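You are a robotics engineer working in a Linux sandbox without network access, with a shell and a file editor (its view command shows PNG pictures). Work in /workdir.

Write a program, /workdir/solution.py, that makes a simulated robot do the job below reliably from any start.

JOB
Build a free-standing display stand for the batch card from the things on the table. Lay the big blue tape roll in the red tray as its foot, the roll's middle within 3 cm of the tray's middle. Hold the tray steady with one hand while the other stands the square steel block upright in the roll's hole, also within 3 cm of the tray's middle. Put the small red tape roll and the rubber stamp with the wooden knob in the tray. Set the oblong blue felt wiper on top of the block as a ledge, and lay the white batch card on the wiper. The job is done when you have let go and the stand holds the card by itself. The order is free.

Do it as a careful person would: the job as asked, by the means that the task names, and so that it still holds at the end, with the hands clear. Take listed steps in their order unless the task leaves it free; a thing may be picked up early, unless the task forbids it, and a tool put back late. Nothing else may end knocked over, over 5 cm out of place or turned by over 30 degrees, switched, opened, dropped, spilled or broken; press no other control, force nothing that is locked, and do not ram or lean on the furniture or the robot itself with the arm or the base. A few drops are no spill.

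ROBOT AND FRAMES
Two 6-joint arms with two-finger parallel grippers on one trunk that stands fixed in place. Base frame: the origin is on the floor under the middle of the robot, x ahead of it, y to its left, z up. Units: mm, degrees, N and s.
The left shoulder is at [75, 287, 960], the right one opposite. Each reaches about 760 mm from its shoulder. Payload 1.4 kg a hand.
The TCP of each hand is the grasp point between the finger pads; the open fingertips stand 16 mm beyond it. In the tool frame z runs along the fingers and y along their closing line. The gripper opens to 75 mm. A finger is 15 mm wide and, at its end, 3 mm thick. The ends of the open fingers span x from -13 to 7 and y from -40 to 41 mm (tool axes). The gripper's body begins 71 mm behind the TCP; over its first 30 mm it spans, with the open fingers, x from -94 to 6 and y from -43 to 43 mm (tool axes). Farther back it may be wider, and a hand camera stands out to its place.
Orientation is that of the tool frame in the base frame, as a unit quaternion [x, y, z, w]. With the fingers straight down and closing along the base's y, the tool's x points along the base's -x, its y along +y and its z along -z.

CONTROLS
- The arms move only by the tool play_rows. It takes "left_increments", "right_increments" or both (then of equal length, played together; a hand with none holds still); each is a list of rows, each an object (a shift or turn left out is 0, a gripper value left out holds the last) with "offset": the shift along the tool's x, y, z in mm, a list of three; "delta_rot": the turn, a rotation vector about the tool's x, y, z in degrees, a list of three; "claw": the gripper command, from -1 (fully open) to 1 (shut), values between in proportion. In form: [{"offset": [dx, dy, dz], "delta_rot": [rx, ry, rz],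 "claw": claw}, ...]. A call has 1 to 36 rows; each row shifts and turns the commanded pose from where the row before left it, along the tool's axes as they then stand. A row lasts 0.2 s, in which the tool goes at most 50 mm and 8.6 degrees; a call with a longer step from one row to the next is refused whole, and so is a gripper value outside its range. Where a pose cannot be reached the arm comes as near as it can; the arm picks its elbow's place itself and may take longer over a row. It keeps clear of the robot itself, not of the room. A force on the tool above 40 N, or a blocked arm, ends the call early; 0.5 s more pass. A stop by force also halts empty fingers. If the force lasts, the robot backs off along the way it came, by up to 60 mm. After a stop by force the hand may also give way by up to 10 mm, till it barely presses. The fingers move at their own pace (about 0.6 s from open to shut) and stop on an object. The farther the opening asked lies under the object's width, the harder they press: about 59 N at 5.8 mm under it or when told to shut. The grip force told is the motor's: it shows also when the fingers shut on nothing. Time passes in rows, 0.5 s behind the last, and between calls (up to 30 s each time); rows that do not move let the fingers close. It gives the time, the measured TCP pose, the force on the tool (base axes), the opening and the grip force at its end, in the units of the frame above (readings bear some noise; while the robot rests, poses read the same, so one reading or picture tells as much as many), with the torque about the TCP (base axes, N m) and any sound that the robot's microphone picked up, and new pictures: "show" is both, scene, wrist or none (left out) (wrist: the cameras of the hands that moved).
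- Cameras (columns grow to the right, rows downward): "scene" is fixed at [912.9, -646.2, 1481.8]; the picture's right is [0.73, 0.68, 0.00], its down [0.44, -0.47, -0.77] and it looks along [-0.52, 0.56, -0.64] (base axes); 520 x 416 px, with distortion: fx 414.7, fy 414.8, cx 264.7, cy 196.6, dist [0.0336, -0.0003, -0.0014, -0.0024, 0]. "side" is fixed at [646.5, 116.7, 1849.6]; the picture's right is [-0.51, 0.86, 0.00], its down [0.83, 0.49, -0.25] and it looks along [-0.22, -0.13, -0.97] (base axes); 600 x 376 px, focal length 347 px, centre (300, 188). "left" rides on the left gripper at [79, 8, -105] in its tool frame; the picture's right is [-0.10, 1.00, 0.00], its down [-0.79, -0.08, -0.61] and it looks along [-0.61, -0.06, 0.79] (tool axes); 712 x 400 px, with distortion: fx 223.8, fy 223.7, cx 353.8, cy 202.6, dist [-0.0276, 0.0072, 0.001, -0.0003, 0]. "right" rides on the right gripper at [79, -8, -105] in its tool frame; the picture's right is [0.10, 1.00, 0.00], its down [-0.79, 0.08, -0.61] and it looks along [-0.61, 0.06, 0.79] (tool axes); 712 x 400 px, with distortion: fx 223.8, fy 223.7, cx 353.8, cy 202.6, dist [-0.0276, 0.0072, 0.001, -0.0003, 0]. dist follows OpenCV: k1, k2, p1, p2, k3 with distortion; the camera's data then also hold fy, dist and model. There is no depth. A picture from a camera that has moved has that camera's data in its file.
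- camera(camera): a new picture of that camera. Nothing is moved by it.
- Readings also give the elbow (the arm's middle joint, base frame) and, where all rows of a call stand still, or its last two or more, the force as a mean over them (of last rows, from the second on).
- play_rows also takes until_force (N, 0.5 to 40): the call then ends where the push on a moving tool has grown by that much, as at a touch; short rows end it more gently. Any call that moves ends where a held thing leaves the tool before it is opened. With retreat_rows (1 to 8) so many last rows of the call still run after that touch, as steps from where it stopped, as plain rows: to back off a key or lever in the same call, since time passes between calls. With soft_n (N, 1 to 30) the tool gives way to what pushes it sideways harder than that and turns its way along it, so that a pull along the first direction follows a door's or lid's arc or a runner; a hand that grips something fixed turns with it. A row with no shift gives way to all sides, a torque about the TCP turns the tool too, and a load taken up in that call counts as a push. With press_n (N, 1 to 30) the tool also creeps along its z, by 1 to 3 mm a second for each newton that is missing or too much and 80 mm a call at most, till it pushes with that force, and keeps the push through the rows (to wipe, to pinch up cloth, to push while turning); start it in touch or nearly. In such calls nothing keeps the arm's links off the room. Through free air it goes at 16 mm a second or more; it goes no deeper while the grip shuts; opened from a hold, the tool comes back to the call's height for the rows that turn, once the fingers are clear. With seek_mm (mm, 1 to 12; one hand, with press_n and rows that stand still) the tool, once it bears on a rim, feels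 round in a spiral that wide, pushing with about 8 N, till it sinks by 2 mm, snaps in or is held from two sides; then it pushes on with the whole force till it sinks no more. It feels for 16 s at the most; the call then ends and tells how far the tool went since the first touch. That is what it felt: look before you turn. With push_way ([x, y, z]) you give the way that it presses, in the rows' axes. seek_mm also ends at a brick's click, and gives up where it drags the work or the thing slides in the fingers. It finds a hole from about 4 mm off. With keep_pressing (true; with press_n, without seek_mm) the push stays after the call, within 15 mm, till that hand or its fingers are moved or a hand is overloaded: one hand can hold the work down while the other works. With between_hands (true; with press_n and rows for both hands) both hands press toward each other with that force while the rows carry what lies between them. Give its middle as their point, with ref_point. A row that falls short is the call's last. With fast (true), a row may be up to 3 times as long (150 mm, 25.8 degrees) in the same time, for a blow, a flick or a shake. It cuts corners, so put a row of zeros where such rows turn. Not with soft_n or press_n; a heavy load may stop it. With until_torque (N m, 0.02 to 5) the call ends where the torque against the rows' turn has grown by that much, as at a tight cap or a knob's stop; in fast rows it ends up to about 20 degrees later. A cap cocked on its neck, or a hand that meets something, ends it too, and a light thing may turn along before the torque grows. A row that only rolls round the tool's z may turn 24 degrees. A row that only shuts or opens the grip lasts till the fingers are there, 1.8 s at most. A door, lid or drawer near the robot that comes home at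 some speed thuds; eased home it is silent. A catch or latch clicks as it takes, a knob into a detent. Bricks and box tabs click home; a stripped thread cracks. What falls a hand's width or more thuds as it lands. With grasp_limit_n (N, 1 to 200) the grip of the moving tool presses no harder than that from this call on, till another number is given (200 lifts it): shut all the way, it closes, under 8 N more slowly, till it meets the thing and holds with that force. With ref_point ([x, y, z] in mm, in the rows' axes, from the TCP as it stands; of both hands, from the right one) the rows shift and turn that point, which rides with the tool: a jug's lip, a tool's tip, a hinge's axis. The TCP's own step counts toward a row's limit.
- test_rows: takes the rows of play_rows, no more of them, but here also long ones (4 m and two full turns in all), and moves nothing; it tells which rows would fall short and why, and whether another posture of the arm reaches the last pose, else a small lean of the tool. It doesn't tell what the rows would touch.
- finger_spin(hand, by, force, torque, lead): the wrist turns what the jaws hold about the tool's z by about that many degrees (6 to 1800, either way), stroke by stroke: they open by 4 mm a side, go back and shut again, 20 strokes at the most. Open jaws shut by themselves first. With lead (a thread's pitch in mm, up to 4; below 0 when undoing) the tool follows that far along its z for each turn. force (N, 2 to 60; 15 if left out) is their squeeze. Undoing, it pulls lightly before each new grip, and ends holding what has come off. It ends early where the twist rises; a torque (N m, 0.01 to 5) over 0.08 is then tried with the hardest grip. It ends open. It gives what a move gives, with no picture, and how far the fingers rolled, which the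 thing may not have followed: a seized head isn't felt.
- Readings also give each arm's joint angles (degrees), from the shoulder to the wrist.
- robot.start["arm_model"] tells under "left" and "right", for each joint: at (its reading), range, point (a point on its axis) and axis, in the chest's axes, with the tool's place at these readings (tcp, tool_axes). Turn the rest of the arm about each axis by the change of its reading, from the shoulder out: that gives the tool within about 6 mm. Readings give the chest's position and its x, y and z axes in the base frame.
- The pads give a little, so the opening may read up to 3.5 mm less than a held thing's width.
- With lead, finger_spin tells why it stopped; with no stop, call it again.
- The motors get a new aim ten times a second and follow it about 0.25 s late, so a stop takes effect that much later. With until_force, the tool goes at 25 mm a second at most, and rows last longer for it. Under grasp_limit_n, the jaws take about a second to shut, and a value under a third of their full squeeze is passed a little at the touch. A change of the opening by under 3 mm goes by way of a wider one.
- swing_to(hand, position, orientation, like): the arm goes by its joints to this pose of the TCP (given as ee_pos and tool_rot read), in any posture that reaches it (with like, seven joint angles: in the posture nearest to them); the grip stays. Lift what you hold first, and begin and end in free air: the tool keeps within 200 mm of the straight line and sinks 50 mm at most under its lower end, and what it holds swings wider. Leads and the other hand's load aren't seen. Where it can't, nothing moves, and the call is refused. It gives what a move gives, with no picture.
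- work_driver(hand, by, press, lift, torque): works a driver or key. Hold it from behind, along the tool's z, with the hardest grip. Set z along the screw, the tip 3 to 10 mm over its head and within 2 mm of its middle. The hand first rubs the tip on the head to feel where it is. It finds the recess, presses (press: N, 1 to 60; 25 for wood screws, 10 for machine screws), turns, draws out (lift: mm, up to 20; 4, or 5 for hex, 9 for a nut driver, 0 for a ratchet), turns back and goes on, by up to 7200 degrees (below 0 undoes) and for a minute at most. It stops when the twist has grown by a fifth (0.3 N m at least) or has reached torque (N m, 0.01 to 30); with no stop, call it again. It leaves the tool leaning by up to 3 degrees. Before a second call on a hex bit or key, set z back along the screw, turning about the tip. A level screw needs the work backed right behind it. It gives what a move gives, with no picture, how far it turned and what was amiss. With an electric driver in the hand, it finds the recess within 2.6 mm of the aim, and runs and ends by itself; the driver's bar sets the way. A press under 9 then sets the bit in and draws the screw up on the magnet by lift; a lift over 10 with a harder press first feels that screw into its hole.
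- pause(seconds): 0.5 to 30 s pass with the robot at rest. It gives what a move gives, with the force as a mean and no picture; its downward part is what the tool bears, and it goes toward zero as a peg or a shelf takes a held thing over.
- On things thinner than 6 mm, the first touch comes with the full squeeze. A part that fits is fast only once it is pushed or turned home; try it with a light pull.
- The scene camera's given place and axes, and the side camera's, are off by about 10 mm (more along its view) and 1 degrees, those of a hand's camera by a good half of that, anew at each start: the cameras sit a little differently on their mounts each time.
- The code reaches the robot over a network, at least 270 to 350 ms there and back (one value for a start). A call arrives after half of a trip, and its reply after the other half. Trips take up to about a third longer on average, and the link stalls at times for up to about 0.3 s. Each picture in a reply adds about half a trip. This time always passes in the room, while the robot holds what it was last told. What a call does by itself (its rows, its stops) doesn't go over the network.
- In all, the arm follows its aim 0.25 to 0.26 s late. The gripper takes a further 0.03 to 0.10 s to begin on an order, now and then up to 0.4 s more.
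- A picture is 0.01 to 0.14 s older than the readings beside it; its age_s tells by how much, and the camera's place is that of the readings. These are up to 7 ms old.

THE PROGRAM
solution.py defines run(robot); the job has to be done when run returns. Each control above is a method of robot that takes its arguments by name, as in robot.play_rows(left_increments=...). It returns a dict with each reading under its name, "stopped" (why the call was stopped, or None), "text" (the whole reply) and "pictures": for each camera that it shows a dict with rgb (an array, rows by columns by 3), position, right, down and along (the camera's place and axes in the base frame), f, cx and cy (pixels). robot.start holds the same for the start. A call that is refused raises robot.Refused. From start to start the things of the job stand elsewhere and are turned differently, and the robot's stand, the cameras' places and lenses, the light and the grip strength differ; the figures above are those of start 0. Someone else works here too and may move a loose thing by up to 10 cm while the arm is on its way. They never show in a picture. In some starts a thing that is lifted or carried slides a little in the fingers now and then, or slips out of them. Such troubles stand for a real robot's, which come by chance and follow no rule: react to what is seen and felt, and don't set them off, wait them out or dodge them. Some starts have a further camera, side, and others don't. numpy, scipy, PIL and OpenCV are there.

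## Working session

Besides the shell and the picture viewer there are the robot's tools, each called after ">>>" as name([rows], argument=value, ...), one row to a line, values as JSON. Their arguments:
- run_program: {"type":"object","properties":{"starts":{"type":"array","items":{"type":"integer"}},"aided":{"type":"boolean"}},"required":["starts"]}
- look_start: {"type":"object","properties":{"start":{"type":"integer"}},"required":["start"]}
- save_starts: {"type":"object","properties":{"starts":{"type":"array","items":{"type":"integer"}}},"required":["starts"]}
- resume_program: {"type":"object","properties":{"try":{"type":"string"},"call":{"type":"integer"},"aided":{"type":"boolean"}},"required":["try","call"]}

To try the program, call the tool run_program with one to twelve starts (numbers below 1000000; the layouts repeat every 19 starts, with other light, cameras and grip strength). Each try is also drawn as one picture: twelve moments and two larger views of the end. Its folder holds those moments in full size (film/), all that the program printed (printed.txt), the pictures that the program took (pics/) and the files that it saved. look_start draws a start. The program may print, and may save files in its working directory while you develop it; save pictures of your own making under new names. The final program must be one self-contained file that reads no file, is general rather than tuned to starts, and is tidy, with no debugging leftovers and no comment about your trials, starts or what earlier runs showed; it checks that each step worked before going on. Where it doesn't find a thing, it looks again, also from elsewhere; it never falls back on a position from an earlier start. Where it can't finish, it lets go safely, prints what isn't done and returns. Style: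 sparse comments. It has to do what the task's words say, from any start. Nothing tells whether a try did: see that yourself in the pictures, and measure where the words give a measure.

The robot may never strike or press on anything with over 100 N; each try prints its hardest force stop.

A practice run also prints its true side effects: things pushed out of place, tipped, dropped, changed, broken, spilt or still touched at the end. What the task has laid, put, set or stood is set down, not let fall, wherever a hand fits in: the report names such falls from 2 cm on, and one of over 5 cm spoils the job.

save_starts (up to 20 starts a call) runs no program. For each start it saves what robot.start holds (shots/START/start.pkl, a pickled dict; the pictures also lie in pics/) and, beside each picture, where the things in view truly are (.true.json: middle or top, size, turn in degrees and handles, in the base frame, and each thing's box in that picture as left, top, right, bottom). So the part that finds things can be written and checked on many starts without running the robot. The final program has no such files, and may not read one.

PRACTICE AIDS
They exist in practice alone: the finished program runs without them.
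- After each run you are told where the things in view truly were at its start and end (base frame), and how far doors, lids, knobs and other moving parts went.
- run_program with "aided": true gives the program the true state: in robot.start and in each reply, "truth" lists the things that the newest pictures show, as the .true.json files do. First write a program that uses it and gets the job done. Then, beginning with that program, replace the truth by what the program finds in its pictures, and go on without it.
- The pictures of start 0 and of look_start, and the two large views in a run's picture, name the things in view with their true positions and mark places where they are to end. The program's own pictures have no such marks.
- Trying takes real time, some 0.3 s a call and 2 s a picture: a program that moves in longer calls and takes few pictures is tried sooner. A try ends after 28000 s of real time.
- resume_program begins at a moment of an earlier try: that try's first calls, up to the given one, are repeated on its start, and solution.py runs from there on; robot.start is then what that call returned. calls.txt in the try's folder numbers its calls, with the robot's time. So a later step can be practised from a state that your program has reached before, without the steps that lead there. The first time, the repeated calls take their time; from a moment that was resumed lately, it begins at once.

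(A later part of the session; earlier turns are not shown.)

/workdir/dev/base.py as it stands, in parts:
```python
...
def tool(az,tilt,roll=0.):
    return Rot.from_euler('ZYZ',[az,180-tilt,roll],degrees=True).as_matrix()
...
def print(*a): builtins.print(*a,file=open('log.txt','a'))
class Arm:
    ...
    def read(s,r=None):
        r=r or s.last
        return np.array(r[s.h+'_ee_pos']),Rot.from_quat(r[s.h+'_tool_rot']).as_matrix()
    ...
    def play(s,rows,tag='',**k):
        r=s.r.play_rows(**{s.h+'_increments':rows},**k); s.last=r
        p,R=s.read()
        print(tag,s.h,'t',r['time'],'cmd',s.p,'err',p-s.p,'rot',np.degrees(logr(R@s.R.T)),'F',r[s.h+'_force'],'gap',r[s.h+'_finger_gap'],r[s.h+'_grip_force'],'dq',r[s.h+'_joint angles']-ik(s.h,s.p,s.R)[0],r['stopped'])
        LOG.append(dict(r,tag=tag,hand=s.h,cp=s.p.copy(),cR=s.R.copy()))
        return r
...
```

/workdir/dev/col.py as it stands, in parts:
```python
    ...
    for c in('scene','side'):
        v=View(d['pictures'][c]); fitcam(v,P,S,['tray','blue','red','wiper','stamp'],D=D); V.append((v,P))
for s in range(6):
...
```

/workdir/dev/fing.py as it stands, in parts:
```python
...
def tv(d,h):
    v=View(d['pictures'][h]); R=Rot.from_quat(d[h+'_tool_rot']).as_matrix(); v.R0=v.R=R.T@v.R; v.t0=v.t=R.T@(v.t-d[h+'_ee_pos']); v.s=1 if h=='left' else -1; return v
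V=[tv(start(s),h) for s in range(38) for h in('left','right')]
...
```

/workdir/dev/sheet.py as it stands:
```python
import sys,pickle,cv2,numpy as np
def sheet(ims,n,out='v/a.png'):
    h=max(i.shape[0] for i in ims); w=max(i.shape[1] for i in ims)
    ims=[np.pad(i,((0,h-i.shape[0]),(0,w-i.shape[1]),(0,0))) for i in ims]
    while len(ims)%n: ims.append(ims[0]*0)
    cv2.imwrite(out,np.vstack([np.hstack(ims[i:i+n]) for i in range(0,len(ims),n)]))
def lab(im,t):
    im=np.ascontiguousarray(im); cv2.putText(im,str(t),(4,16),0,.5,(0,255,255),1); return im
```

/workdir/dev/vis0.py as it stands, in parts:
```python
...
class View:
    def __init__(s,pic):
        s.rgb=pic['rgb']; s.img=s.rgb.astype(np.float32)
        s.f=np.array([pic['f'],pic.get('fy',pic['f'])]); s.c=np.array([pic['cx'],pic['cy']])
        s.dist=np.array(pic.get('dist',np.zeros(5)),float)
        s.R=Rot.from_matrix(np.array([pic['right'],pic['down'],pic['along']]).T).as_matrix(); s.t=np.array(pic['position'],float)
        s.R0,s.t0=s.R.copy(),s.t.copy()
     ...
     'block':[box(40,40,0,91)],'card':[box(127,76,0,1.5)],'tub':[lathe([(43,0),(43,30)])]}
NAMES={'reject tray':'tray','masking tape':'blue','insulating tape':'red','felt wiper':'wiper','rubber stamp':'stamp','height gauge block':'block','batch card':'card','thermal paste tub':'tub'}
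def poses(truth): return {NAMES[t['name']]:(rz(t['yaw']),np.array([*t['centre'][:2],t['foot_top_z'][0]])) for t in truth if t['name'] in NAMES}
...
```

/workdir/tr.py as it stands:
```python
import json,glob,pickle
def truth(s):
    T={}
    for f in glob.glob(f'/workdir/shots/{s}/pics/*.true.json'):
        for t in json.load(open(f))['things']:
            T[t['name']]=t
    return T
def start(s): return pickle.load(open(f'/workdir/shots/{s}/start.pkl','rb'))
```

View /workdir/v/a.png

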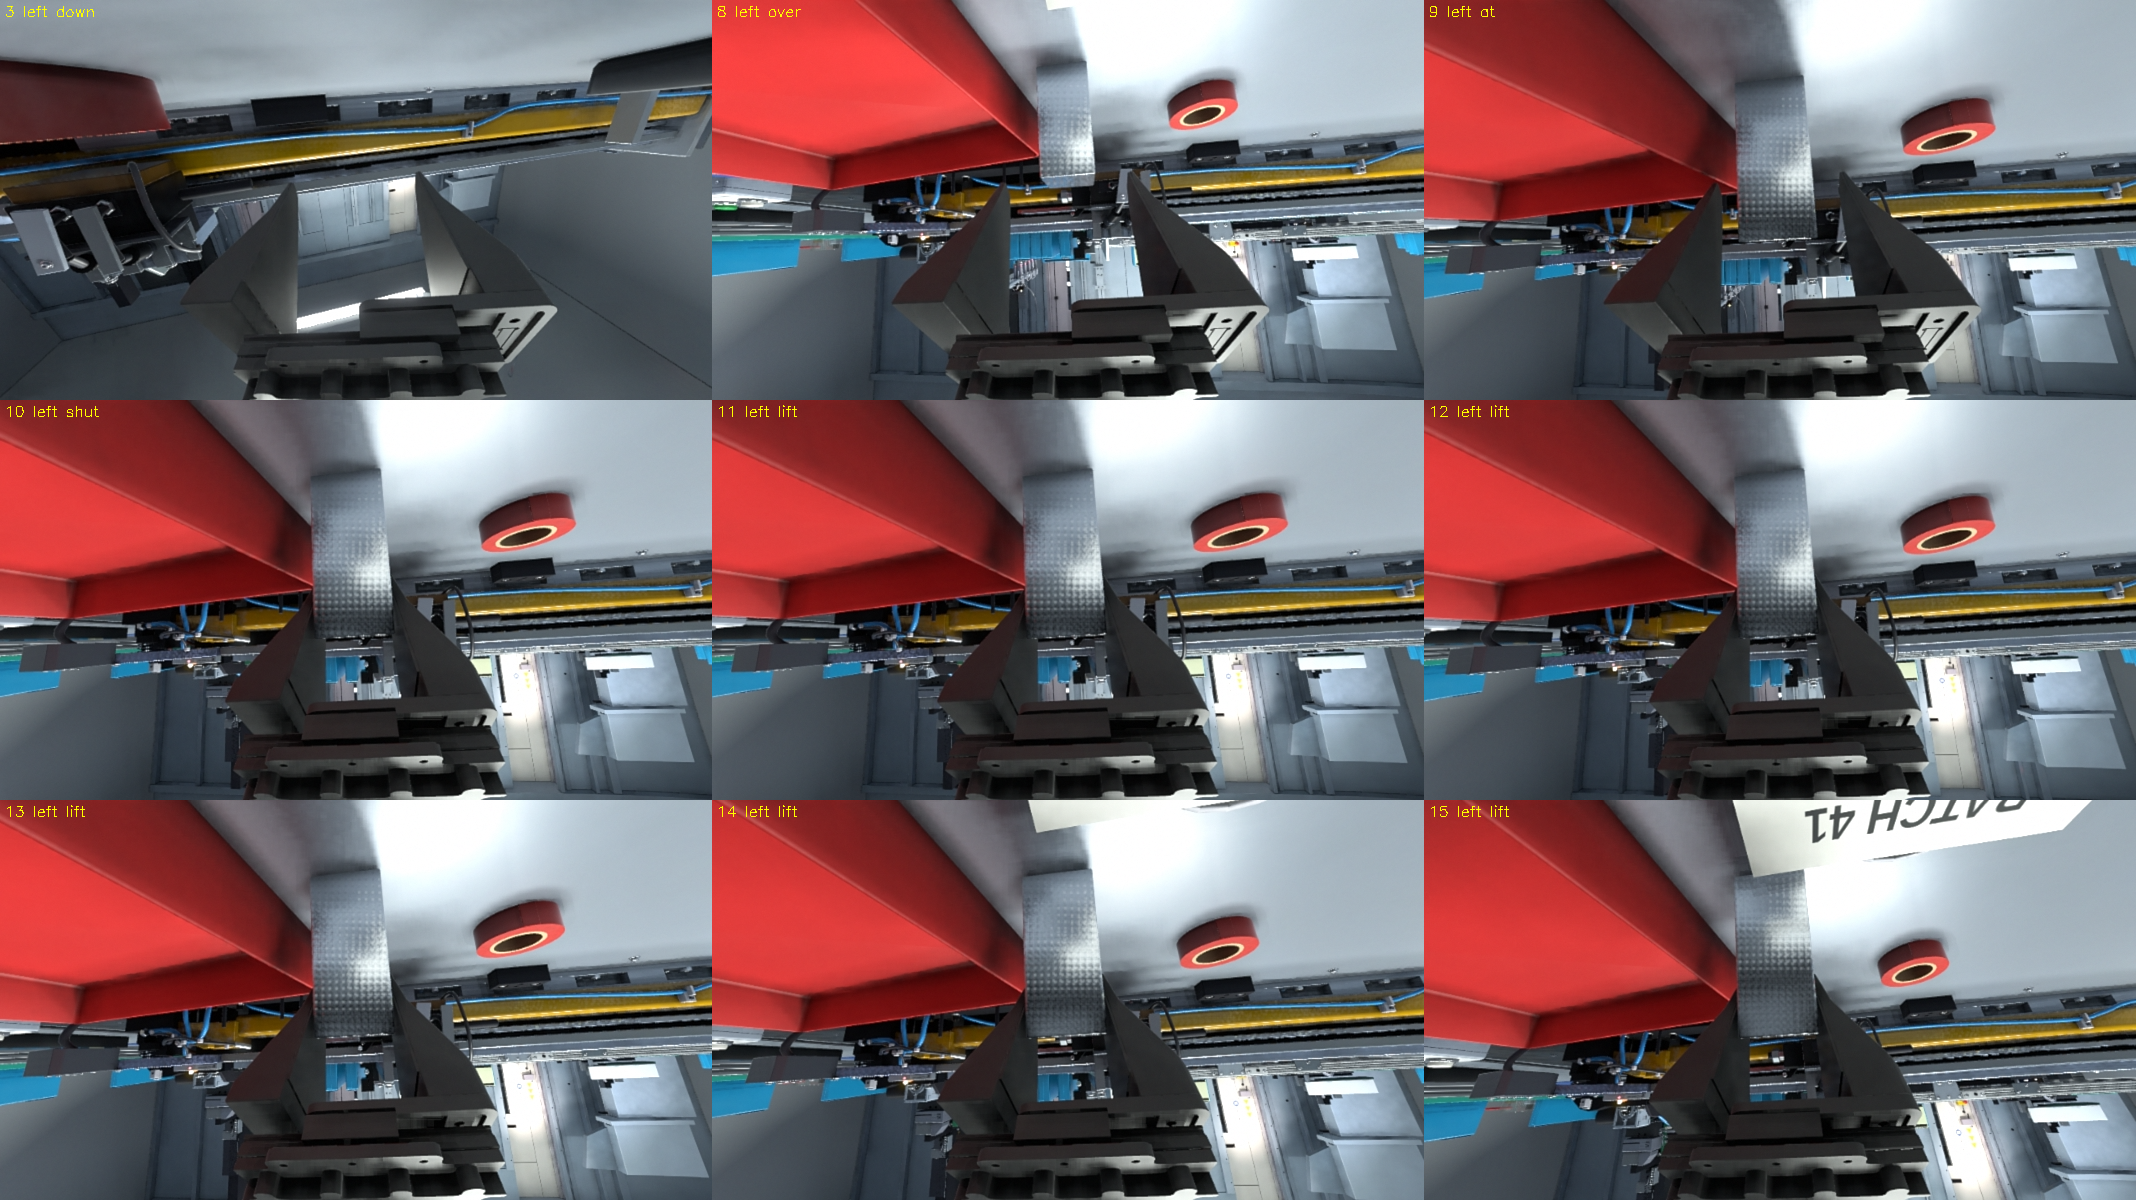

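```bash
mkdir -p /workdir/src; cd /workdir; cat > src/a_geometry.py <<'E'
"""Builds the display stand for the batch card. Units: mm, degrees, N."""
import itertools

import cv2
import numpy as np
from numpy.linalg import inv, norm, solve
from scipy.spatial import ConvexHull
from scipy.spatial.distance import cdist
from scipy.spatial.transform import Rotation

DEG = np.pi / 180
TABLE = 780.0
TRAY_FLOOR = 4.0
SIDE = {'left': 1, 'right': -1}
OTHER = {'left': 'right', 'right': 'left'}


# Poses are 4 x 4 matrices, or stacks of them.

def pose(twist):
    twist = np.asarray(twist, float)
    frame = np.zeros(twist.shape[:-1] + (4, 4))
    rotation = Rotation.from_rotvec(twist[..., :3].reshape(-1, 3) * DEG).as_matrix()
    frame[..., :3, :3] = rotation.reshape(twist.shape[:-1] + (3, 3))
    frame[..., :3, 3] = twist[..., 3:]
    frame[..., 3, 3] = 1
    return frame


def shift(x=0, y=0, z=0):
    return pose(np.stack(np.broadcast_arrays(0, 0, 0, x, y, z), -1))


def turn(x=0, y=0, z=0):
    return pose(np.stack(np.broadcast_arrays(x, y, z, 0, 0, 0), -1))


def nudged(frame, twist):
    origin = frame[:3, 3]
    return shift(*origin) @ pose(twist) @ shift(*-origin) @ frame


def apply(frame, points):
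    return points @ np.swapaxes(frame[..., :3, :3], -1, -2) + frame[..., None, :3, 3]


def step_between(a, b):
    step = inv(a) @ b
    return step[..., :3, 3], Rotation.from_matrix(step[..., :3, :3]).as_rotvec() / DEG


def apart(a, b):
    return tuple(norm(part, axis=-1) for part in step_between(a, b))


def unit(vectors):
    return vectors / (norm(vectors, axis=-1, keepdims=True) + 1e-12)


def grid(*axes):
    return [axis.ravel() for axis in np.meshgrid(*axes, indexing='ij')]


# The robot.

JOINT_AXES = (2, 1, 1, 1, 2, 0)
JOINT_LOW = np.array([-120, -60, 22, -88, -88, -118])
JOINT_HIGH = np.array([120, 115, 170, 88, 88, 118])
STIFFNESS = np.array([80, 80, 80, 10, 10, 10]) * 1000 * DEG
FINGER_OUTLINES = (
    [[9.6, -60.7, -66.1], [10.4, -59.8, -55.2], [9.5, -43.5, -13.7], [7.5, -40.1, 16],
     [6.7, -37.5, 16], [-6.9, -37.5, 14.3], [-53.6, -39, -45.6]],
    [[-41.5, 38.4, -33.6], [-7.7, 37.4, 12.9], [6.7, 37.5, 16], [7.5, 40.1, 16],
     [9.3, 44.1, -13.8], [9.3, 59.6, -50.8], [7.8, 60.6, -73.4]])


def read_pose(reply, hand):
    frame = shift(*reply[hand + '_ee_pos'])
    frame[:3, :3] = Rotation.from_quat(reply[hand + '_tool_rot']).as_matrix()
    return frame


def read_joints(reply, hand):
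    q, s = reply[hand + '_joint angles'], SIDE[hand]
    return np.array([-s * q[0], q[1], q[3], q[4], s * (q[5] - 90), -s * q[6]])


def links(hand, q):
    """The frames of the six joints, then the tool's."""
    q = np.moveaxis(np.asarray(q, float), -1, 0)
    steps = [shift(60, 300 * SIDE[hand], 960) @ turn(z=q[0]), shift(20) @ turn(y=q[1]),
             shift(z=264) @ turn(y=q[2] - 90), shift(245, 0, 60) @ turn(y=q[3]),
             shift(74) @ turn(z=q[4]), turn(x=q[5]), turn(y=90) @ shift(44, 0, 166.3)]
    return list(itertools.accumulate(steps, np.matmul))


def joints_for(hand, tool):
    """Joint angles for tool poses. Out of reach, the elbow comes out under its limit."""
    rotation = tool[..., :3, :3]
    wrist = tool[..., :3, 3] - rotation @ [44, 0, 166.3] - [60, 300 * SIDE[hand], 960]
    yaw = np.arctan2(wrist[..., 1], wrist[..., 0])
    out = np.stack([np.cos(yaw), np.sin(yaw), 0 * yaw], -1)
    across = np.einsum('...i,...ij->...j', np.cross([0, 0, 1], out), rotation)
    pitch = np.arctan2(-rotation[..., 2, 2], (out * rotation[..., 2]).sum(-1))
    swing = np.arcsin(np.clip(across[..., 2], -1, 1))
    roll = np.arctan2(across[..., 0], across[..., 1])
    ahead = np.hypot(wrist[..., 0], wrist[..., 1]) - 20 - 74 * np.cos(pitch)
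    above = wrist[..., 2] + 74 * np.sin(pitch)
    upper, fore = 264, np.hypot(245, 60)
    bend = np.arccos(np.clip((ahead**2 + above**2 - upper**2 - fore**2) / (2 * upper * fore), -1, 1))
    shoulder = np.arctan2(ahead, above) - np.arctan2(fore * np.sin(bend), upper + fore * np.cos(bend))
    elbow = bend + np.arctan2(60, 245)
    return np.stack([yaw, shoulder, elbow, pitch - shoulder - elbow + np.pi / 2, swing, roll], -1) / DEG


def joint_twists(frames, point):
    axes = np.stack([f[..., :3, k] for f, k in zip(frames, JOINT_AXES)], -2)
    levers = np.stack([point - f[..., :3, 3] for f in frames[:6]], -2)
    return np.concatenate([axes, np.cross(axes, levers) * DEG], -1)


def sag(hand, q):
    """How far the joints give for each newton that hangs in the hand."""
    frames = links(hand, q)
    return -joint_twists(frames, frames[-1][..., :3, 3])[..., 5] / DEG / STIFFNESS


def beads(start, end, count, radius):
    return np.c_[np.linspace(start, end, count), np.full(count, radius)]


def arm_pieces(hand, gap):
    """The arm as groups of spheres (x, y, z, radius), each with its link's number."""
    pieces = []
    for s in (-1, 1):
        rows = []
        for z in (14.5, 8, 1, -7, -15, -27, -41, -58):
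            r = np.interp(z, [-55, -14, 16], [11.5, 3, 1.5])
            y = s * (gap / 2 + r)
            rows.append(beads([8 - r, y, z], [r - 7 - 0.76 * (14.5 - z), y, z], 3, r))
        pieces.append((6, np.vstack(rows)))
    return pieces + [
        (6, np.vstack([beads([-7, y, -86], [-79, y, -86], 4, 15) for y in (-30, -10, 10, 30)])),
        (6, np.vstack([beads([20, 0, -112], [56, 0, -112], 3, 10), [82, 8 * SIDE[hand], -109, 19]])),
        (6, beads([-44, 0, -130], [-44, 0, -166], 2, 45)),
        (3, beads([0, 0, 0], [74, 0, 55], 3, 42)),
        (2, beads([0, 0, 25], [245, 0, 60], 6, 42)),
        (1, beads([0, 0, 60], [0, 0, 264], 4, 48))]


def placed(frame, spheres):
    centres = apply(frame, spheres[:, :3])
    return np.concatenate([centres, np.broadcast_to(spheres[:, 3:], centres.shape[:-1] + (1,))], -1)


# The things.

class Part:
    """An upright prism with rounded corners and rims; with a wall it is hollow."""

    def __init__(self, length, width, low, high, corner=0, rims=(0, 0), wall=0, at=(0, 0), coloured=True):
        self.half = np.array([length, width, high - low]) / 2
        self.middle = np.array([*at, (low + high) / 2])
        self.corner, self.wall, self.coloured = corner, wall, coloured
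        rings = [(corner - r + r * np.cos(a), s * (self.half[2] - r + r * np.sin(a)))
                 for s, r in zip((-1, 1), rims) for a in np.linspace(0, np.pi / 2, 5 if r > 8 else 3)]
        points = [[sx * (self.half[0] - corner + r * np.cos(a)), sy * (self.half[1] - corner + r * np.sin(a)), z]
                  for sx in (-1, 1) for sy in (-1, 1) for r, z in rings
                  for a in np.linspace(0, np.pi / 2, 3 + int(corner / 6))]
        self.hull = ConvexHull(np.unique(np.round(points, 6), axis=0) + self.middle)
        self.planes = np.unique(self.hull.equations.round(4), axis=0)

    def distance(self, points):
        x, y, z = np.moveaxis(np.abs(points - self.middle) - self.half, -1, 0)
        flat = self.outside(x + self.corner, y + self.corner) - self.corner
        if self.wall:
            flat = np.abs(flat + self.wall / 2) - self.wall / 2
        return self.outside(flat, z)

    @staticmethod
    def outside(a, b):
        return np.sqrt(np.maximum(a, 0)**2 + np.maximum(b, 0)**2) + np.minimum(np.maximum(a, b), 0)

    def hides(self, eye, points):
        rays = points - eye
        slope = rays @ self.planes[:, :3].T + 1e-9
        crossing = -(self.planes[:, :3] @ eye + self.planes[:, 3] + 0.4) / slope
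        enter = np.where(slope < 0, crossing, 0).max(1)
        leave = np.where(slope > 0, crossing, 1).min(1)
        hidden = enter < leave
        if self.wall:
            hidden &= (leave < 1) | (self.distance(eye + rays * enter[:, None]) < 0.5)
        return hidden

    def edges(self, spacing):
        """Rows of point, step along the edge, and the planes of the two faces that meet there."""
        rows, planes = [], self.hull.equations
        for i, (corners, neighbours) in enumerate(zip(self.hull.simplices, self.hull.neighbors)):
            for k, j in enumerate(neighbours):
                if j > i and planes[i, :3] @ planes[j, :3] < 0.9999:
                    a, b = self.hull.points[np.delete(corners, k)]
                    if (b - a) @ np.cross(planes[i, :3], planes[j, :3]) < 0:
                        a, b = b, a
                    rows += edge_rows(a, b, spacing, np.r_[planes[i], planes[j]])
        return rows


def edge_rows(a, b, spacing, faces):
    count = max(1, round(norm(b - a) / spacing))
    return [np.r_[a + (b - a) * (k + 0.5) / count, (b - a) / count, faces] for k in range(count)]


def marking(line):
    line = np.asarray(line, float)
    return [row for a, b in zip(line, line[1:]) for row in edge_rows(a, b, 4, [0, 0, 0, 1, 0, 0, 0, -1])]


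def core(radius, height):
    angles = np.linspace(2 * np.pi, 0, 49)
    return marking(np.c_[radius * np.cos(angles), radius * np.sin(angles), np.full(49, height)])


class Shape:
    def __init__(self, colour, parts, yaws=(0,), markings=(), spacing=4):
        self.colour, self.parts, self.yaws = colour, parts, yaws
        self.edges = np.array([row for p in parts if p.coloured for row in p.edges(spacing)] + list(markings))
        self.height = self.edges[:, 2].max()
        points = np.array([row[:3] for p in parts for row in p.edges(spacing)]).reshape(-1, 3)
        points = points[np.argsort(-norm(points - [0, 0, self.height / 2], axis=1))]
        points = points[np.unique(np.floor(points / 14), axis=0, return_index=True)[1]]
        self.spheres = np.c_[points, np.ones(len(points))]

    def outline(self, eyes, stride=1):
        """For each eye (in the shape's frame): its number, and the edge rows that it sees as outline."""
        edges = self.edges[::stride]
        first = eyes @ edges[:, 6:9].T + edges[:, 9] > 0
        second = eyes @ edges[:, 10:13].T + edges[:, 13] > 0
        eye, row = np.nonzero(first | second if self.colour == 'steel' else first != second)
        return eye, edges[row, :3], edges[row, 3:6] * np.where(first[eye, row], 1, -1)[:, None], edges[row, 6:9].any(1)


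def fixture(x0, x1, y0, y1, low, high):
    return Part(x1 - x0, y1 - y0, low, high, at=((x0 + x1) / 2, (y0 + y1) / 2), coloured=False)


def finger_shape(hand):
    lines = [np.array(line)[::SIDE[hand]] * [1, SIDE[hand], 1] for line in FINGER_OUTLINES]
    return Shape('dark', [], markings=[row for line in lines for row in marking(line[::-1])])


SHAPES = {
    'tray': Shape('red', [Part(330, 200, 0, 50, 5, wall=4)], range(0, 180, 4), spacing=8),
    'blue roll': Shape('blue', [Part(112, 112, 0, 25, 56, wall=18)], markings=core(41, 25)),
    'red roll': Shape('red', [Part(62, 62, 0, 19, 31, wall=13)], markings=core(20.5, 19)),
    'wiper': Shape('azure', [Part(100, 50, 9, 14, 3, (0, 2.5)), Part(78, 24, 13, 42, 5, (0, 4.5)),
                             Part(98, 48, 0, 9, coloured=False)], range(0, 180, 10)),
    'stamp': Shape('wood', [Part(62, 32, 6, 17, 3, (0, 2.5)), Part(15, 15, 16, 50, 7.5),
                            Part(32, 32, 46, 78, 16, (16, 16)), Part(60, 30, 0, 6, coloured=False)],
                   range(0, 180, 15)),
    # The machine on the bench is placed by its green button.
    'machine': Shape('green', [Part(22, 22, 48, 53, 11), fixture(-42, 35, -165, 85, 0, 44),
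                               fixture(-45, 200, 193, 257, 75, 115), fixture(5, 200, 613, 725, 0, 120),
                               fixture(-20, 40, 655, 725, 60, 120), fixture(40, 200, 613, 725, 0, 190),
                               fixture(90, 300, -245, 1200, 0, 120), fixture(-305, -105, -600, -277, 0, 85),
                               fixture(-60, 300, -600, -245, 0, 250)]),
    'card': Shape('white', [Part(127, 76, 0, 1.6)], range(0, 180, 6)),
    'block': Shape('steel', [Part(40, 40, 0, 91)], range(0, 90, 15)),
    'tub': Shape(None, [Part(86, 86, 0, 30, 43)]),
    'left fingers': finger_shape('left'),
    'right fingers': finger_shape('right'),
}
THINGS = ('tray', 'blue roll', 'red roll', 'wiper', 'stamp', 'machine', 'card', 'block')
E
cat > src/b_vision.py <<'E'


# Pictures.

HUES = {'red': (358, 13, 0.33), 'blue': (223, 8, 0.33), 'azure': (207, 7, 0.31), 'wood': (28, 11, 0.3),
        'green': (135, 25, 0.35)}


class View:
    def __init__(self, camera, picture):
        self.camera = camera
        self.image = np.asarray(picture['rgb'], np.float32)
        self.focal = np.array([picture['f'], picture.get('fy', picture['f'])])
        self.centre = np.array([picture['cx'], picture['cy']])
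        self.distortion = picture.get('dist', np.zeros(5))
        self.pose = np.eye(4)
        self.free = np.pad(np.ones(np.array(self.image.shape[:2]) - 8, np.float32), 4)
        pixels = self.image[::4, ::4].reshape(-1, 3)
        low, high = pixels.min(1), pixels.max(1)
        grey = np.vstack([pixels[(low > 50) & (high < 240) & (low > 0.55 * high)], np.ones((50, 3))])
        self.white = 255 * np.median(grey / grey.mean(1, keepdims=True), 0)
        self.maps = {}

    def project(self, points):
        x, y, z = np.moveaxis((points - self.pose[:3, 3]) @ self.pose[:3, :3], -1, 0)
        x, y = (np.where(z > 10, np.clip(v / np.maximum(z, 10), -2.5, 2.5), 2.5) for v in (x, y))
        k1, k2, p1, p2, k3 = self.distortion
        r = x * x + y * y
        gain = 1 + r * (k1 + r * (k2 + r * k3)) + 2 * (p1 * y + p2 * x)
        return np.stack([x * gain + p2 * r, y * gain + p1 * r], -1) * self.focal + self.centre

    def trace(self, points, steps):
        """Pixels, outward normals and lengths of pieces of outline."""
        pixels = self.project(points)
        along = (self.project(points + steps * 0.01) - pixels) * 100
        length = np.minimum(norm(along, axis=1), 8) * (sample(self.free, pixels) > 0.99)
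        return pixels, unit(along[:, ::-1] * [-1, 1]), length

    def cover(self, spheres):
        spheres = spheres[(spheres[:, :3] - self.pose[:3, 3]) @ self.pose[:3, 2] > 15]
        if len(spheres):
            angles = np.arange(8) * np.pi / 4
            ring = np.c_[np.cos(angles), np.sin(angles)] @ self.pose[:3, :2].T
            pixels = self.project(spheres[:, None, :3] + (spheres[:, None, 3:] + 2) * ring)
            cv2.fillConvexPoly(self.free, cv2.convexHull(pixels.reshape(-1, 2).round().astype(np.int32)), 0)

    def likeness(self, colour, rgb):
        hue, saturation, value = cv2.split(cv2.cvtColor((rgb / self.white).astype(np.float32), cv2.COLOR_RGB2HSV))
        if colour == 'dark':
            return ramp(value, 0.36, 0.26)
        if colour == 'white':
            return ramp(value, 0.5, 0.7) * ramp(saturation, 0.36, 0.26)
        middle, width, least = HUES[colour]
        off = np.abs((hue - middle + 180) % 360 - 180)
        return ramp(off, 1.6 * width, width) * ramp(saturation, least - 0.08, least + 0.08) * ramp(value, 0.06, 0.14)

    def map(self, colour, blur=0):
        """How much each pixel looks like the colour; for steel, the direction of its edge (angle doubled)."""
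        if (colour, blur) not in self.maps:
            if blur:
                result = cv2.GaussianBlur(self.map(colour), (0, 0), blur)
            elif colour == 'steel':
                smooth = cv2.GaussianBlur(self.image, (0, 0), 0.7)
                gx, gy = (cv2.Sobel(smooth, -1, *order, scale=1 / 8) for order in ((1, 0), (0, 1)))
                xx, yy, xy = (cv2.GaussianBlur(g.mean(2), (0, 0), 0.8) for g in (gx * gx, gy * gy, gx * gy))
                floor = 4 + 0.25 * cv2.GaussianBlur(xx + yy, (0, 0), 2.5)
                result = np.dstack([xx - yy, 2 * xy]) / (xx + yy + floor)[..., None]
            else:
                result = self.likeness(colour, self.image)
            self.maps[colour, blur] = result
        return self.maps[colour, blur]

    def support(self, colour, pixels, normals, blur=0):
        """How much the picture looks like such a thing's outline there, up to 1."""
        step = normals * (1.5 + blur)
        if colour in HUES:
            return sample(self.map(colour, blur), pixels - step) - sample(self.map(colour, blur), pixels + step)
        field = sample(self.map('steel', blur), pixels)
        x, y = np.moveaxis(normals, -1, 0)
        along = field[..., 0] * (x * x - y * y) + field[..., 1] * 2 * x * y
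        askew = np.abs(field[..., 1] * (x * x - y * y) - field[..., 0] * 2 * x * y)
        edge = np.maximum(along - 0.5 * askew, -0.25) * (1.35 + 0.3 * blur)
        return edge if colour == 'steel' else edge * sample(self.map(colour, blur), pixels - 1.5 * step)

    def nearest_edges(self, colour, pixels, normals, reach):
        """How far along each normal the outline lies, and where there is one."""
        offsets = np.arange(-reach - 3, reach + 3.1, 0.5)
        line = pixels[:, None] + normals[:, None] * offsets[:, None]
        sideways = (normals[:, ::-1] * [-1, 1])[:, None]
        spread = (-1, 0, 1) if colour in HUES else (-2.4, -1.2, 0, 1.2, 2.4)
        profile = np.mean([sample(self.image, line + k * sideways) for k in spread], 0)
        change = norm(profile[:, 7:-5] - profile[:, 5:-7], axis=2)
        score = np.sqrt(change)
        if colour != 'steel':
            like = self.likeness(colour, profile)
            inside, outside = like[:, :-12] + like[:, 2:-10], like[:, 12:] + like[:, 10:-2]
            score *= np.maximum(inside - outside, 0) if colour in HUES else inside / 2
        peak = (change[:, 1:-1] >= change[:, 2:]) & (change[:, 1:-1] > change[:, :-2])
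        score, offsets = score[:, 1:-1] * peak, offsets[7:-7]
        row, best = np.arange(len(score)), (score * np.exp(-0.5 * (offsets / reach)**2)).argmax(1)
        a, b, c = (change[row, best + k] for k in range(3))
        return offsets[best] + np.clip(0.25 * (c - a) / (np.abs(2 * b - a - c) + 1e-6), -0.3, 0.3), score[row, best] > 2


def ramp(values, zero, one):
    return np.clip((values - zero) / (one - zero), 0, 1)


def sample(image, pixels):
    flat = pixels.reshape(-1, 2).astype(np.float32)
    table = np.pad(flat, ((0, 256 - len(flat) % 256), (0, 0))).reshape(-1, 256, 2)
    values = cv2.remap(image, table, None, cv2.INTER_LINEAR, borderMode=cv2.BORDER_REPLICATE)
    return values.reshape((-1,) + image.shape[2:])[:len(flat)].reshape(pixels.shape[:-1] + image.shape[2:])


class Fit:
    """A shape's outline laid on a picture, starting from a pose with a known spread."""

    def __init__(self, world, view, name, frame, spread):
        self.world, self.view, self.name, self.frame = world, view, name, frame
        self.colour = SHAPES[name].colour
        self.spread = spread + np.diag(MODEL_ERROR**2)
        self.twist = np.zeros(6)
        self.quality = self.surprise = 0.0
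        self.in_view = self.outline()
        if self.in_view:
            self.refine(self.search())

    def outline(self):
        frame = nudged(self.frame, self.twist)
        points, self.pixels, self.normals, self.length, self.share = self.world.outline(self.view, self.name, frame)
        if len(points) < 10 or self.length.sum() < 30 or self.share < 0.15:
            return False
        levers = points - frame[:3, 3]
        moves = [np.cross(axis, levers) * DEG for axis in np.eye(3)] + list(np.eye(3))
        self.flow = np.stack([self.view.project(points + 0.01 * move) - self.pixels for move in moves], -1) * 100
        self.slopes = np.einsum('ni,nij->nj', self.normals, self.flow)
        return True

    def search(self):
        root = np.linalg.cholesky(self.spread)
        play = np.sqrt(((self.slopes @ root)**2).sum(1).mean())
        draws = np.random.default_rng(0).normal(size=(1500, 6)) * np.linspace(0, 1, 1500)[:, None]**0.25
        scale, best = 1.5, np.zeros(6)
        while scale * play > 2.5:
            tries = best + scale * draws
            few = slice(None, None, 1 + len(self.pixels) // 70)
            pixels = self.pixels[few] + np.tensordot(tries @ root.T - self.twist, self.flow[few], (1, 2))
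            support = self.view.support(self.colour, pixels, self.normals[few], min(int(scale * play / 7), 5))
            best = tries[np.argmax(np.average(support, 1, self.length[few]) - 0.003 * (tries**2).sum(1))]
            self.twist = root @ best
            if not self.outline():
                break
            scale *= 0.4
        return play

    def refine(self, play):
        stiffness = inv(self.spread)
        for reach in (10, 6, 4, 3, 3) if play > 6 and self.colour in HUES else (4, 3, 3):
            if not self.outline():
                return
            offsets, found = self.view.nearest_edges(self.colour, self.pixels, self.normals, reach)
            aims = offsets + self.slopes @ self.twist
            trust = found * self.length / (2 + self.length.sum() / 150)
            for tolerance in (reach / 2, reach / 3, reach / 4):
                weights = trust / (1 + ((aims - self.slopes @ self.twist) / tolerance)**2)**2
                # Blur and glare may swell or shrink the whole outline.
                weighted = (self.slopes - weights @ self.slopes / (weights.sum() + 10)).T * weights
                self.information, self.evidence = weighted @ self.slopes, weighted @ aims
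                self.twist = solve(stiffness + self.information, self.evidence)
        close = found & (np.abs(aims - self.slopes @ self.twist) < 1 + 0.5 * np.abs(self.flow[..., 3:]).max((1, 2)))
        support = self.view.support(self.colour, self.pixels + self.normals * offsets[:, None], self.normals)
        self.quality = np.average(close * ramp(support, 0.1, 0.4), weights=self.length)
        self.surprise = self.twist @ stiffness @ self.twist


# What is known of the room.

MODEL_ERROR = np.array([0.2, 0.2, 0.2, 0.5, 0.5, 0.5])
ON_TABLE = np.array([0, 0, 1, 1, 1, 0])
IN_HAND = np.array([0.6, 1, 0.6, 0.6, 0.3, 0.6])
JOINT_PLAY = np.array([0.25, 0.2, 0.25, 0.35, 0.35, 0.35])
BENCH = (330, 800, -680, 600)


class World:
    """A Kalman filter over the things' poses and the errors of the cameras and arms."""

    def __init__(self, start):
        self.value, self.parent, self.slot = {}, {}, {}
        self.covariance = np.zeros((0, 0))
        self.joints = {hand: read_joints(start, hand) for hand in SIDE}
        self.gap = {hand: start[hand + '_finger_gap'] for hand in SIDE}
        self.load = dict.fromkeys(SIDE, 0.0)
        self.views, self.seen, self.missed = [], set(), set()
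        for hand in SIDE:
            self.add_arm(hand)
            mount = inv(read_pose(start, hand)) @ camera_pose(start['pictures'][hand])
            self.put(hand + ' camera', mount, [0.35, 0.35, 0.35, 5, 3, 5], hand)
            self.put(hand + ' fingers', np.eye(4), np.zeros(6), hand)

    def add_arm(self, hand):
        self.put(hand + ' base', shift(300, 300 * SIDE[hand], 960), [0.3, 0.3, 0.3, 8, 8, 8])
        self.put(hand + ' offsets', np.zeros(6), [0.6, 1, 1.7, 3, 1.5, 2.3])
        self.put(hand + ' play', np.zeros(6), JOINT_PLAY)
        self.put(hand + ' give', np.zeros(6), np.full(6, 0.15))
        self.put(hand, np.eye(4), [0.2, 0.2, 0.2, 5, 5, 5], hand + ' wrist')
        # The joints' offsets turn the hand much more than they shift it.
        frames = links(hand, [0, 30, 80, 50, 0, 0])
        mix = np.eye(len(self.covariance))
        mix[self.slot[hand + ' base'], self.slot[hand + ' offsets']][3:] = -joint_twists(frames, frames[-1][:3, 3]).T[3:]
        self.covariance = mix @ self.covariance @ mix.T

    def put(self, name, value, sigma, parent=None):
        if name not in self.slot:
            self.slot[name] = slice(len(self.covariance), len(self.covariance) + 6)
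            self.covariance = np.pad(self.covariance, (0, 6))
        self.value[name], self.parent[name] = value, parent
        self.covariance[self.slot[name]] = self.covariance[:, self.slot[name]] = 0
        self.loosen(name, sigma)
        self.frames = {}

    def loosen(self, name, sigma):
        self.covariance[self.slot[name], self.slot[name]] += np.diag(np.square(sigma))

    def freedom(self, name):
        return IN_HAND if self.parent[name] in SIDE else ON_TABLE * [1, 1, len(SHAPES[name].yaws) > 1, 1, 1, 1]

    def solids(self):
        return [name for name in SHAPES if name in self.value and SHAPES[name].parts]

    def joint_errors(self, hand, q):
        give = self.value[hand + ' give'] * sag(hand, q) * self.load[hand] if self.load[hand] else 0
        return self.value[hand + ' offsets'] + self.value[hand + ' play'] + give

    def base(self, hand):
        return self.value[hand + ' base'] @ shift(-300, -300 * SIDE[hand], -960)

    def links(self, hand, q):
        """Where the links and the tool truly are when the joints read q."""
        frames = [self.base(hand) @ frame for frame in links(hand, q + self.joint_errors(hand, q))]
        return frames[:6] + [frames[6] @ self.value[hand]]

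    def joints_for(self, hand, tool):
        q = joints_for(hand, inv(self.base(hand)) @ tool @ inv(self.value[hand]))
        return q - self.joint_errors(hand, q)

    def spheres(self, hand, frames=None, gap=None):
        frames = frames or self.links(hand, self.joints[hand])
        return [placed(frames[link], group) for link, group in arm_pieces(hand, gap or self.gap[hand])]

    def frame(self, name):
        if name is None:
            return np.eye(4)
        if name not in self.frames:
            self.frames[name] = (self.links(name, self.joints[name])[6] if name in SIDE
                                 else self.frame(self.parent[name]) @ self.value[name])
        return self.frames[name]

    def jacobian(self, name, point):
        """How a frame turns, and shifts at the point, with each number of the state."""
        result = np.zeros((6, len(self.covariance)))
        while name:
            frame = self.frame(name)
            axes = frame[:3, :3] @ self.value[name][:3, :3].T
            result[:, self.slot[name]] = np.block([[axes, 0 * axes],
                                                   [np.cross(axes.T, point - frame[:3, 3]).T * DEG, axes]])
            if name in SIDE:
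                twists = joint_twists(self.links(name, self.joints[name]), point).T
                result[:, self.slot[name + ' offsets']] = result[:, self.slot[name + ' play']] = twists
                result[:, self.slot[name + ' give']] = twists * sag(name, self.joints[name]) * self.load[name]
            name = name + ' base' if name in SIDE else self.parent[name]
        return result

    def sense(self, reply):
        for hand in SIDE:
            q, play = read_joints(reply, hand), hand + ' play'
            kept = np.exp(-np.abs(q - self.joints[hand]).max() / 25)
            self.value[play] = self.value[play] * kept
            self.covariance[self.slot[play]] *= kept
            self.covariance[:, self.slot[play]] *= kept
            self.loosen(play, JOINT_PLAY * np.sqrt(1 - kept**2))
            self.joints[hand], self.gap[hand] = q, reply[hand + '_finger_gap']
        self.frames = {}

    def outline(self, view, name, frame):
        shape, eye = SHAPES[name], view.pose[None, :3, 3]
        _, points, steps, rim = shape.outline(apply(inv(frame), eye))
        points, sizes = apply(frame, points), norm(steps, axis=1)
        pixels, normals, length = view.trace(points, steps @ frame[:3, :3].T)
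        shown = length > 0
        behind = points + unit(points - eye) * 300 * rim[:, None]
        for other in {name, *self.solids()} if shape.parts and shown.any() else ():
            back = inv(frame if other == name else self.frame(other))
            ends = apply(back, behind if SHAPES[other].colour == shape.colour else points)
            for part in SHAPES[other].parts[:1 if other == name == 'machine' else None]:
                if part.coloured or other != name:
                    shown &= ~part.hides(apply(back, eye)[0], ends)
        return points[shown], pixels[shown], normals[shown], length[shown], sizes[shown].sum() / (sizes.sum() + 1e-9)

    def observe(self, view, name):
        camera, frame = view.camera + ' camera', self.frame(name)
        view.pose = self.frame(camera)
        relative = self.jacobian(name, frame[:3, 3]) - self.jacobian(camera, frame[:3, 3])
        fit = Fit(self, view, name, frame, relative @ self.covariance @ relative.T)
        if not fit.in_view:
            return
        if name in THINGS and (fit.quality < 0.7 or fit.surprise > 20):
            sigma = 12 * self.freedom(name)
            slack = relative[:, self.slot[name]] * sigma
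            moved = Fit(self, view, name, frame, fit.spread + slack @ slack.T)
            clear = moved.share > 0.35 and moved.length.sum() > (60 if fit.colour in HUES else 200)
            better = moved.quality > fit.quality + (0.2 if fit.surprise < 20 else -0.05)
            if clear and better and moved.quality > 0.65 and moved.surprise < 20:
                self.loosen(name, sigma)
                fit = moved
        if fit.quality > 0.5 and fit.surprise < 30:
            self.absorb(relative, fit)
            view.pose = self.frame(camera)
            self.seen.add((name, view.camera))
        elif fit.share > 0.5:
            self.missed.add(name)
        return fit

    def absorb(self, relative, fit):
        cross = self.covariance @ relative.T
        gain = cross @ inv(np.eye(6) + fit.information @ (relative @ cross + np.diag(MODEL_ERROR**2)))
        change = gain @ fit.evidence
        self.covariance -= gain @ fit.information @ cross.T
        self.covariance = (self.covariance + self.covariance.T) / 2
        for name, value in self.value.items():
            step = change[self.slot[name]]
            self.value[name] = value + step if value.ndim == 1 else nudged(value, step)
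        self.frames = {}

    def look(self, pictures):
        self.seen, self.missed = set(), set()
        self.views = [View(camera, picture) for camera, picture in pictures.items()]
        known = [name for name in THINGS if name in self.value]
        for name in known:
            self.loosen(name, self.freedom(name) * (1 if self.parent[name] in SIDE else 0.3))
        for view in self.views:
            if view.camera + ' camera' not in self.value:
                self.put(view.camera + ' camera', camera_pose(pictures[view.camera]), [0.7, 0.7, 0.7, 9, 9, 10])
            if self.gap.get(view.camera, 0) > 74:
                self.observe(view, view.camera + ' fingers')
            view.pose = self.frame(view.camera + ' camera')
            for hand in SIDE:
                for group in self.spheres(hand)[:3 if hand == view.camera else None]:
                    view.cover(group)
            for name in known:
                self.observe(view, name)

    def candidates(self, name, views, rest, region):
        """The poses in the region at which the views look most like the thing."""
        shape = SHAPES[name]
        x, y = grid(np.arange(*region[:2], 5.0), np.arange(*region[2:], 5.0))
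        spots = np.c_[x, y, 0 * x]
        if shape.colour != 'steel':
            probes = apply(rest, shape.edges[::len(shape.edges) // 16, :3] * [0.8, 0.8, 1]) + spots[:, None]
            like = sum(sample(v.map(shape.colour, 1) * v.free, v.project(probes)).mean(1) for v in views)
            spots = spots[np.argsort(-like)[:2000 if shape.colour in HUES else 8000]]
        scores = np.zeros((len(shape.yaws), len(spots)))
        for view in views:
            near = np.nonzero(np.abs(view.project(spots + rest[:3, 3]) / view.centre - 1).max(1) < 1.2)[0]
            for k, yaw in enumerate(shape.yaws):
                frame = turn(z=yaw) @ rest
                which, points, steps, _ = shape.outline(apply(inv(frame), view.pose[:3, 3] - spots[near]), 3)
                pixels, normals, length = view.trace(apply(frame, points) + spots[near][which], steps @ frame[:3, :3].T)
                support = view.support(shape.colour, pixels, normals, 1)
                scores[k, near] += (np.bincount(which, support * length, len(near))
                                    / (np.bincount(which, length, len(near)) + 15))
        best, found = scores.max(0), []
        for _ in range(6):
            i = best.argmax()
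            found.append(shift(*spots[i]) @ turn(z=shape.yaws[scores[:, i].argmax()]) @ rest)
            best[norm(spots - spots[i], axis=1) < 20] = -np.inf
        return found

    def find(self, name, views, rests, region=BENCH):
        spread = np.diag(np.square([0.5, 0.5, 5 * (len(SHAPES[name].yaws) > 1), 6, 6, 3]))
        results = []
        for frame in (f for rest in rests for f in self.candidates(name, views, rest, region)):
            fits = [fit for fit in (Fit(self, view, name, frame, spread) for view in views) if fit.in_view]
            votes = [(fit.quality - 0.45) * fit.share * min(fit.length.sum() / 100, 2)**0.5 for fit in fits]
            if fits:
                results.append((sum(votes), nudged(frame, fits[np.argmax(votes)].twist * ON_TABLE)))
        results.sort(key=lambda r: -r[0])
        self.results = results
        if not results or results[0][0] < 0.15:
            return False
        self.put(name, results[0][1], np.zeros(6))
        self.loosen(name, 10 * self.freedom(name))
        for view in self.views:
            self.observe(view, name)
        return True


def camera_pose(picture):
    frame = shift(*picture['position'])
    frame[:3, :3] = Rotation.from_matrix(np.array([picture[k] for k in ('right', 'down', 'along')]).T).as_matrix()
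    return frame
E
cat > dev/dbg.py <<'E'
NAMES={'reject tray':'tray','masking tape':'blue roll','insulating tape':'red roll','felt wiper':'wiper','rubber stamp':'stamp','height gauge block':'block','batch card':'card','thermal paste tub':'tub'}
np.set_printoptions(precision=1,suppress=True,linewidth=220)
def overlay(w,v,z=1):
    im=cv2.resize(np.ascontiguousarray(v.image[:,:,::-1]).astype(np.uint8),None,fx=z,fy=z,interpolation=cv2.INTER_CUBIC)
    cs,_=cv2.findContours((cv2.resize(v.free,None,fx=z,fy=z)<.5).astype(np.uint8),cv2.RETR_LIST,cv2.CHAIN_APPROX_SIMPLE); cv2.drawContours(im,cs,-1,(120,60,120),1)
    for m in list(THINGS)+[v.camera+' fingers']:
        if m in w.value:
            for p in w.outline(v,m,w.frame(m))[1]: cv2.circle(im,tuple(int(round((a+.5)*z-.5)) for a in p),1 if z>1 or v.camera in SIDE else 0,(0,255,0) if (m,v.camera) in w.seen else (0,255,255),-1)
    return im
def errs(w,truth):
    o={}
    for t in truth:
        m=NAMES.get(t['name'])
        if m in w.value:
            F=w.frame(m); c=apply(F,np.array([[0,0,SHAPES[m].height/2]]))[0]; per={'block':90}.get(m,180)
            dy=(np.degrees(np.arctan2(F[1,0],F[0,0]))-t.get('yaw',0)+per/2)%per-per/2 if len(SHAPES[m].yaws)>1 else 0
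            o[m]=np.r_[c-t['centre'],dy]
    return o
def fmt(o): return ' '.join('%s(%.0f,%.0f,%.0f|%.0f)'%(m[:5],*e) for m,e in o.items())
E
cat > dev/load.py <<'E'
import sys,glob,pickle,time
sys.path.insert(0,'/workdir'); sys.path.insert(0,'/workdir/dev')
for _f in sorted(glob.glob('/workdir/src/*.py'))+['/workdir/dev/dbg.py']: exec(compile(open(_f).read(),_f,'exec'))
from sheet import sheet,lab
import tr
E
cat > dev/t1.py <<'E'
exec(open('/workdir/dev/load.py').read())
ims=[]
for s in map(int,sys.argv[1:]):
    st=tr.start(s); T=tr.truth(s); t0=time.time()
    w=World(st); w.look(st['pictures']); out=''
    fixed=[v for v in w.views if v.camera not in SIDE]
    for m in THINGS:
        t1=time.time(); ok=w.find(m,fixed,[shift(z=TABLE+(30 if m=='card' else 0))])
        r=w.results; sec=[a for a,f in r if norm(f[:3,3]-r[0][1][:3,3])>30]
        out+=' %s %.2f/%.2f (%.1fs)'%(m[:5],r[0][0] if r else -9,sec[0] if sec else -9,time.time()-t1)
    print(s,out); print('    ',fmt(errs(w,T.values())),'machine' in w.value and w.frame('machine')[:2,3]-T['thermal paste tub']['centre'][:2]-[250,-675],[c for m,c in w.seen if 'fing' in m])
    ims+=[overlay(w,v) for v in w.views]
sheet(ims[:8],2)
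E
python dev/t1.py 0 1
```

```text
0  tray 1.06/-0.36 (1.8s) blue  1.49/-0.69 (0.2s) red r -0.13/-0.14 (0.2s) wiper 0.56/-0.11 (0.9s) stamp 0.58/-0.36 (0.6s) machi 0.29/-0.31 (0.1s) card 1.10/0.11 (3.5s) block 0.34/0.13 (2.7s)
     blue (5,-2,0|0) tray(6,-1,-0|0) block(6,1,0|1) stamp(5,-2,-0|-1) wiper(5,-2,0|1) card(4,2,-0|-0) [ 1.6 -2.8] ['right', 'left']
1  tray 1.21/-0.08 (1.9s) blue  1.20/-0.80 (0.2s) red r -0.13/-0.14 (0.1s) wiper 0.62/-0.07 (0.9s) stamp 0.53/-0.21 (0.6s) machi -9.00/-9.00 (0.1s) card 1.04/0.59 (3.8s) block 0.21/-0.05 (3.0s)
     blue (2,-6,0|0) tray(-0,-4,0|0) block(0,-1,0|-0) stamp(2,-7,-0|0) wiper(1,-6,0|-0) card(-1,-2,-0|0) False ['right', 'left']
```

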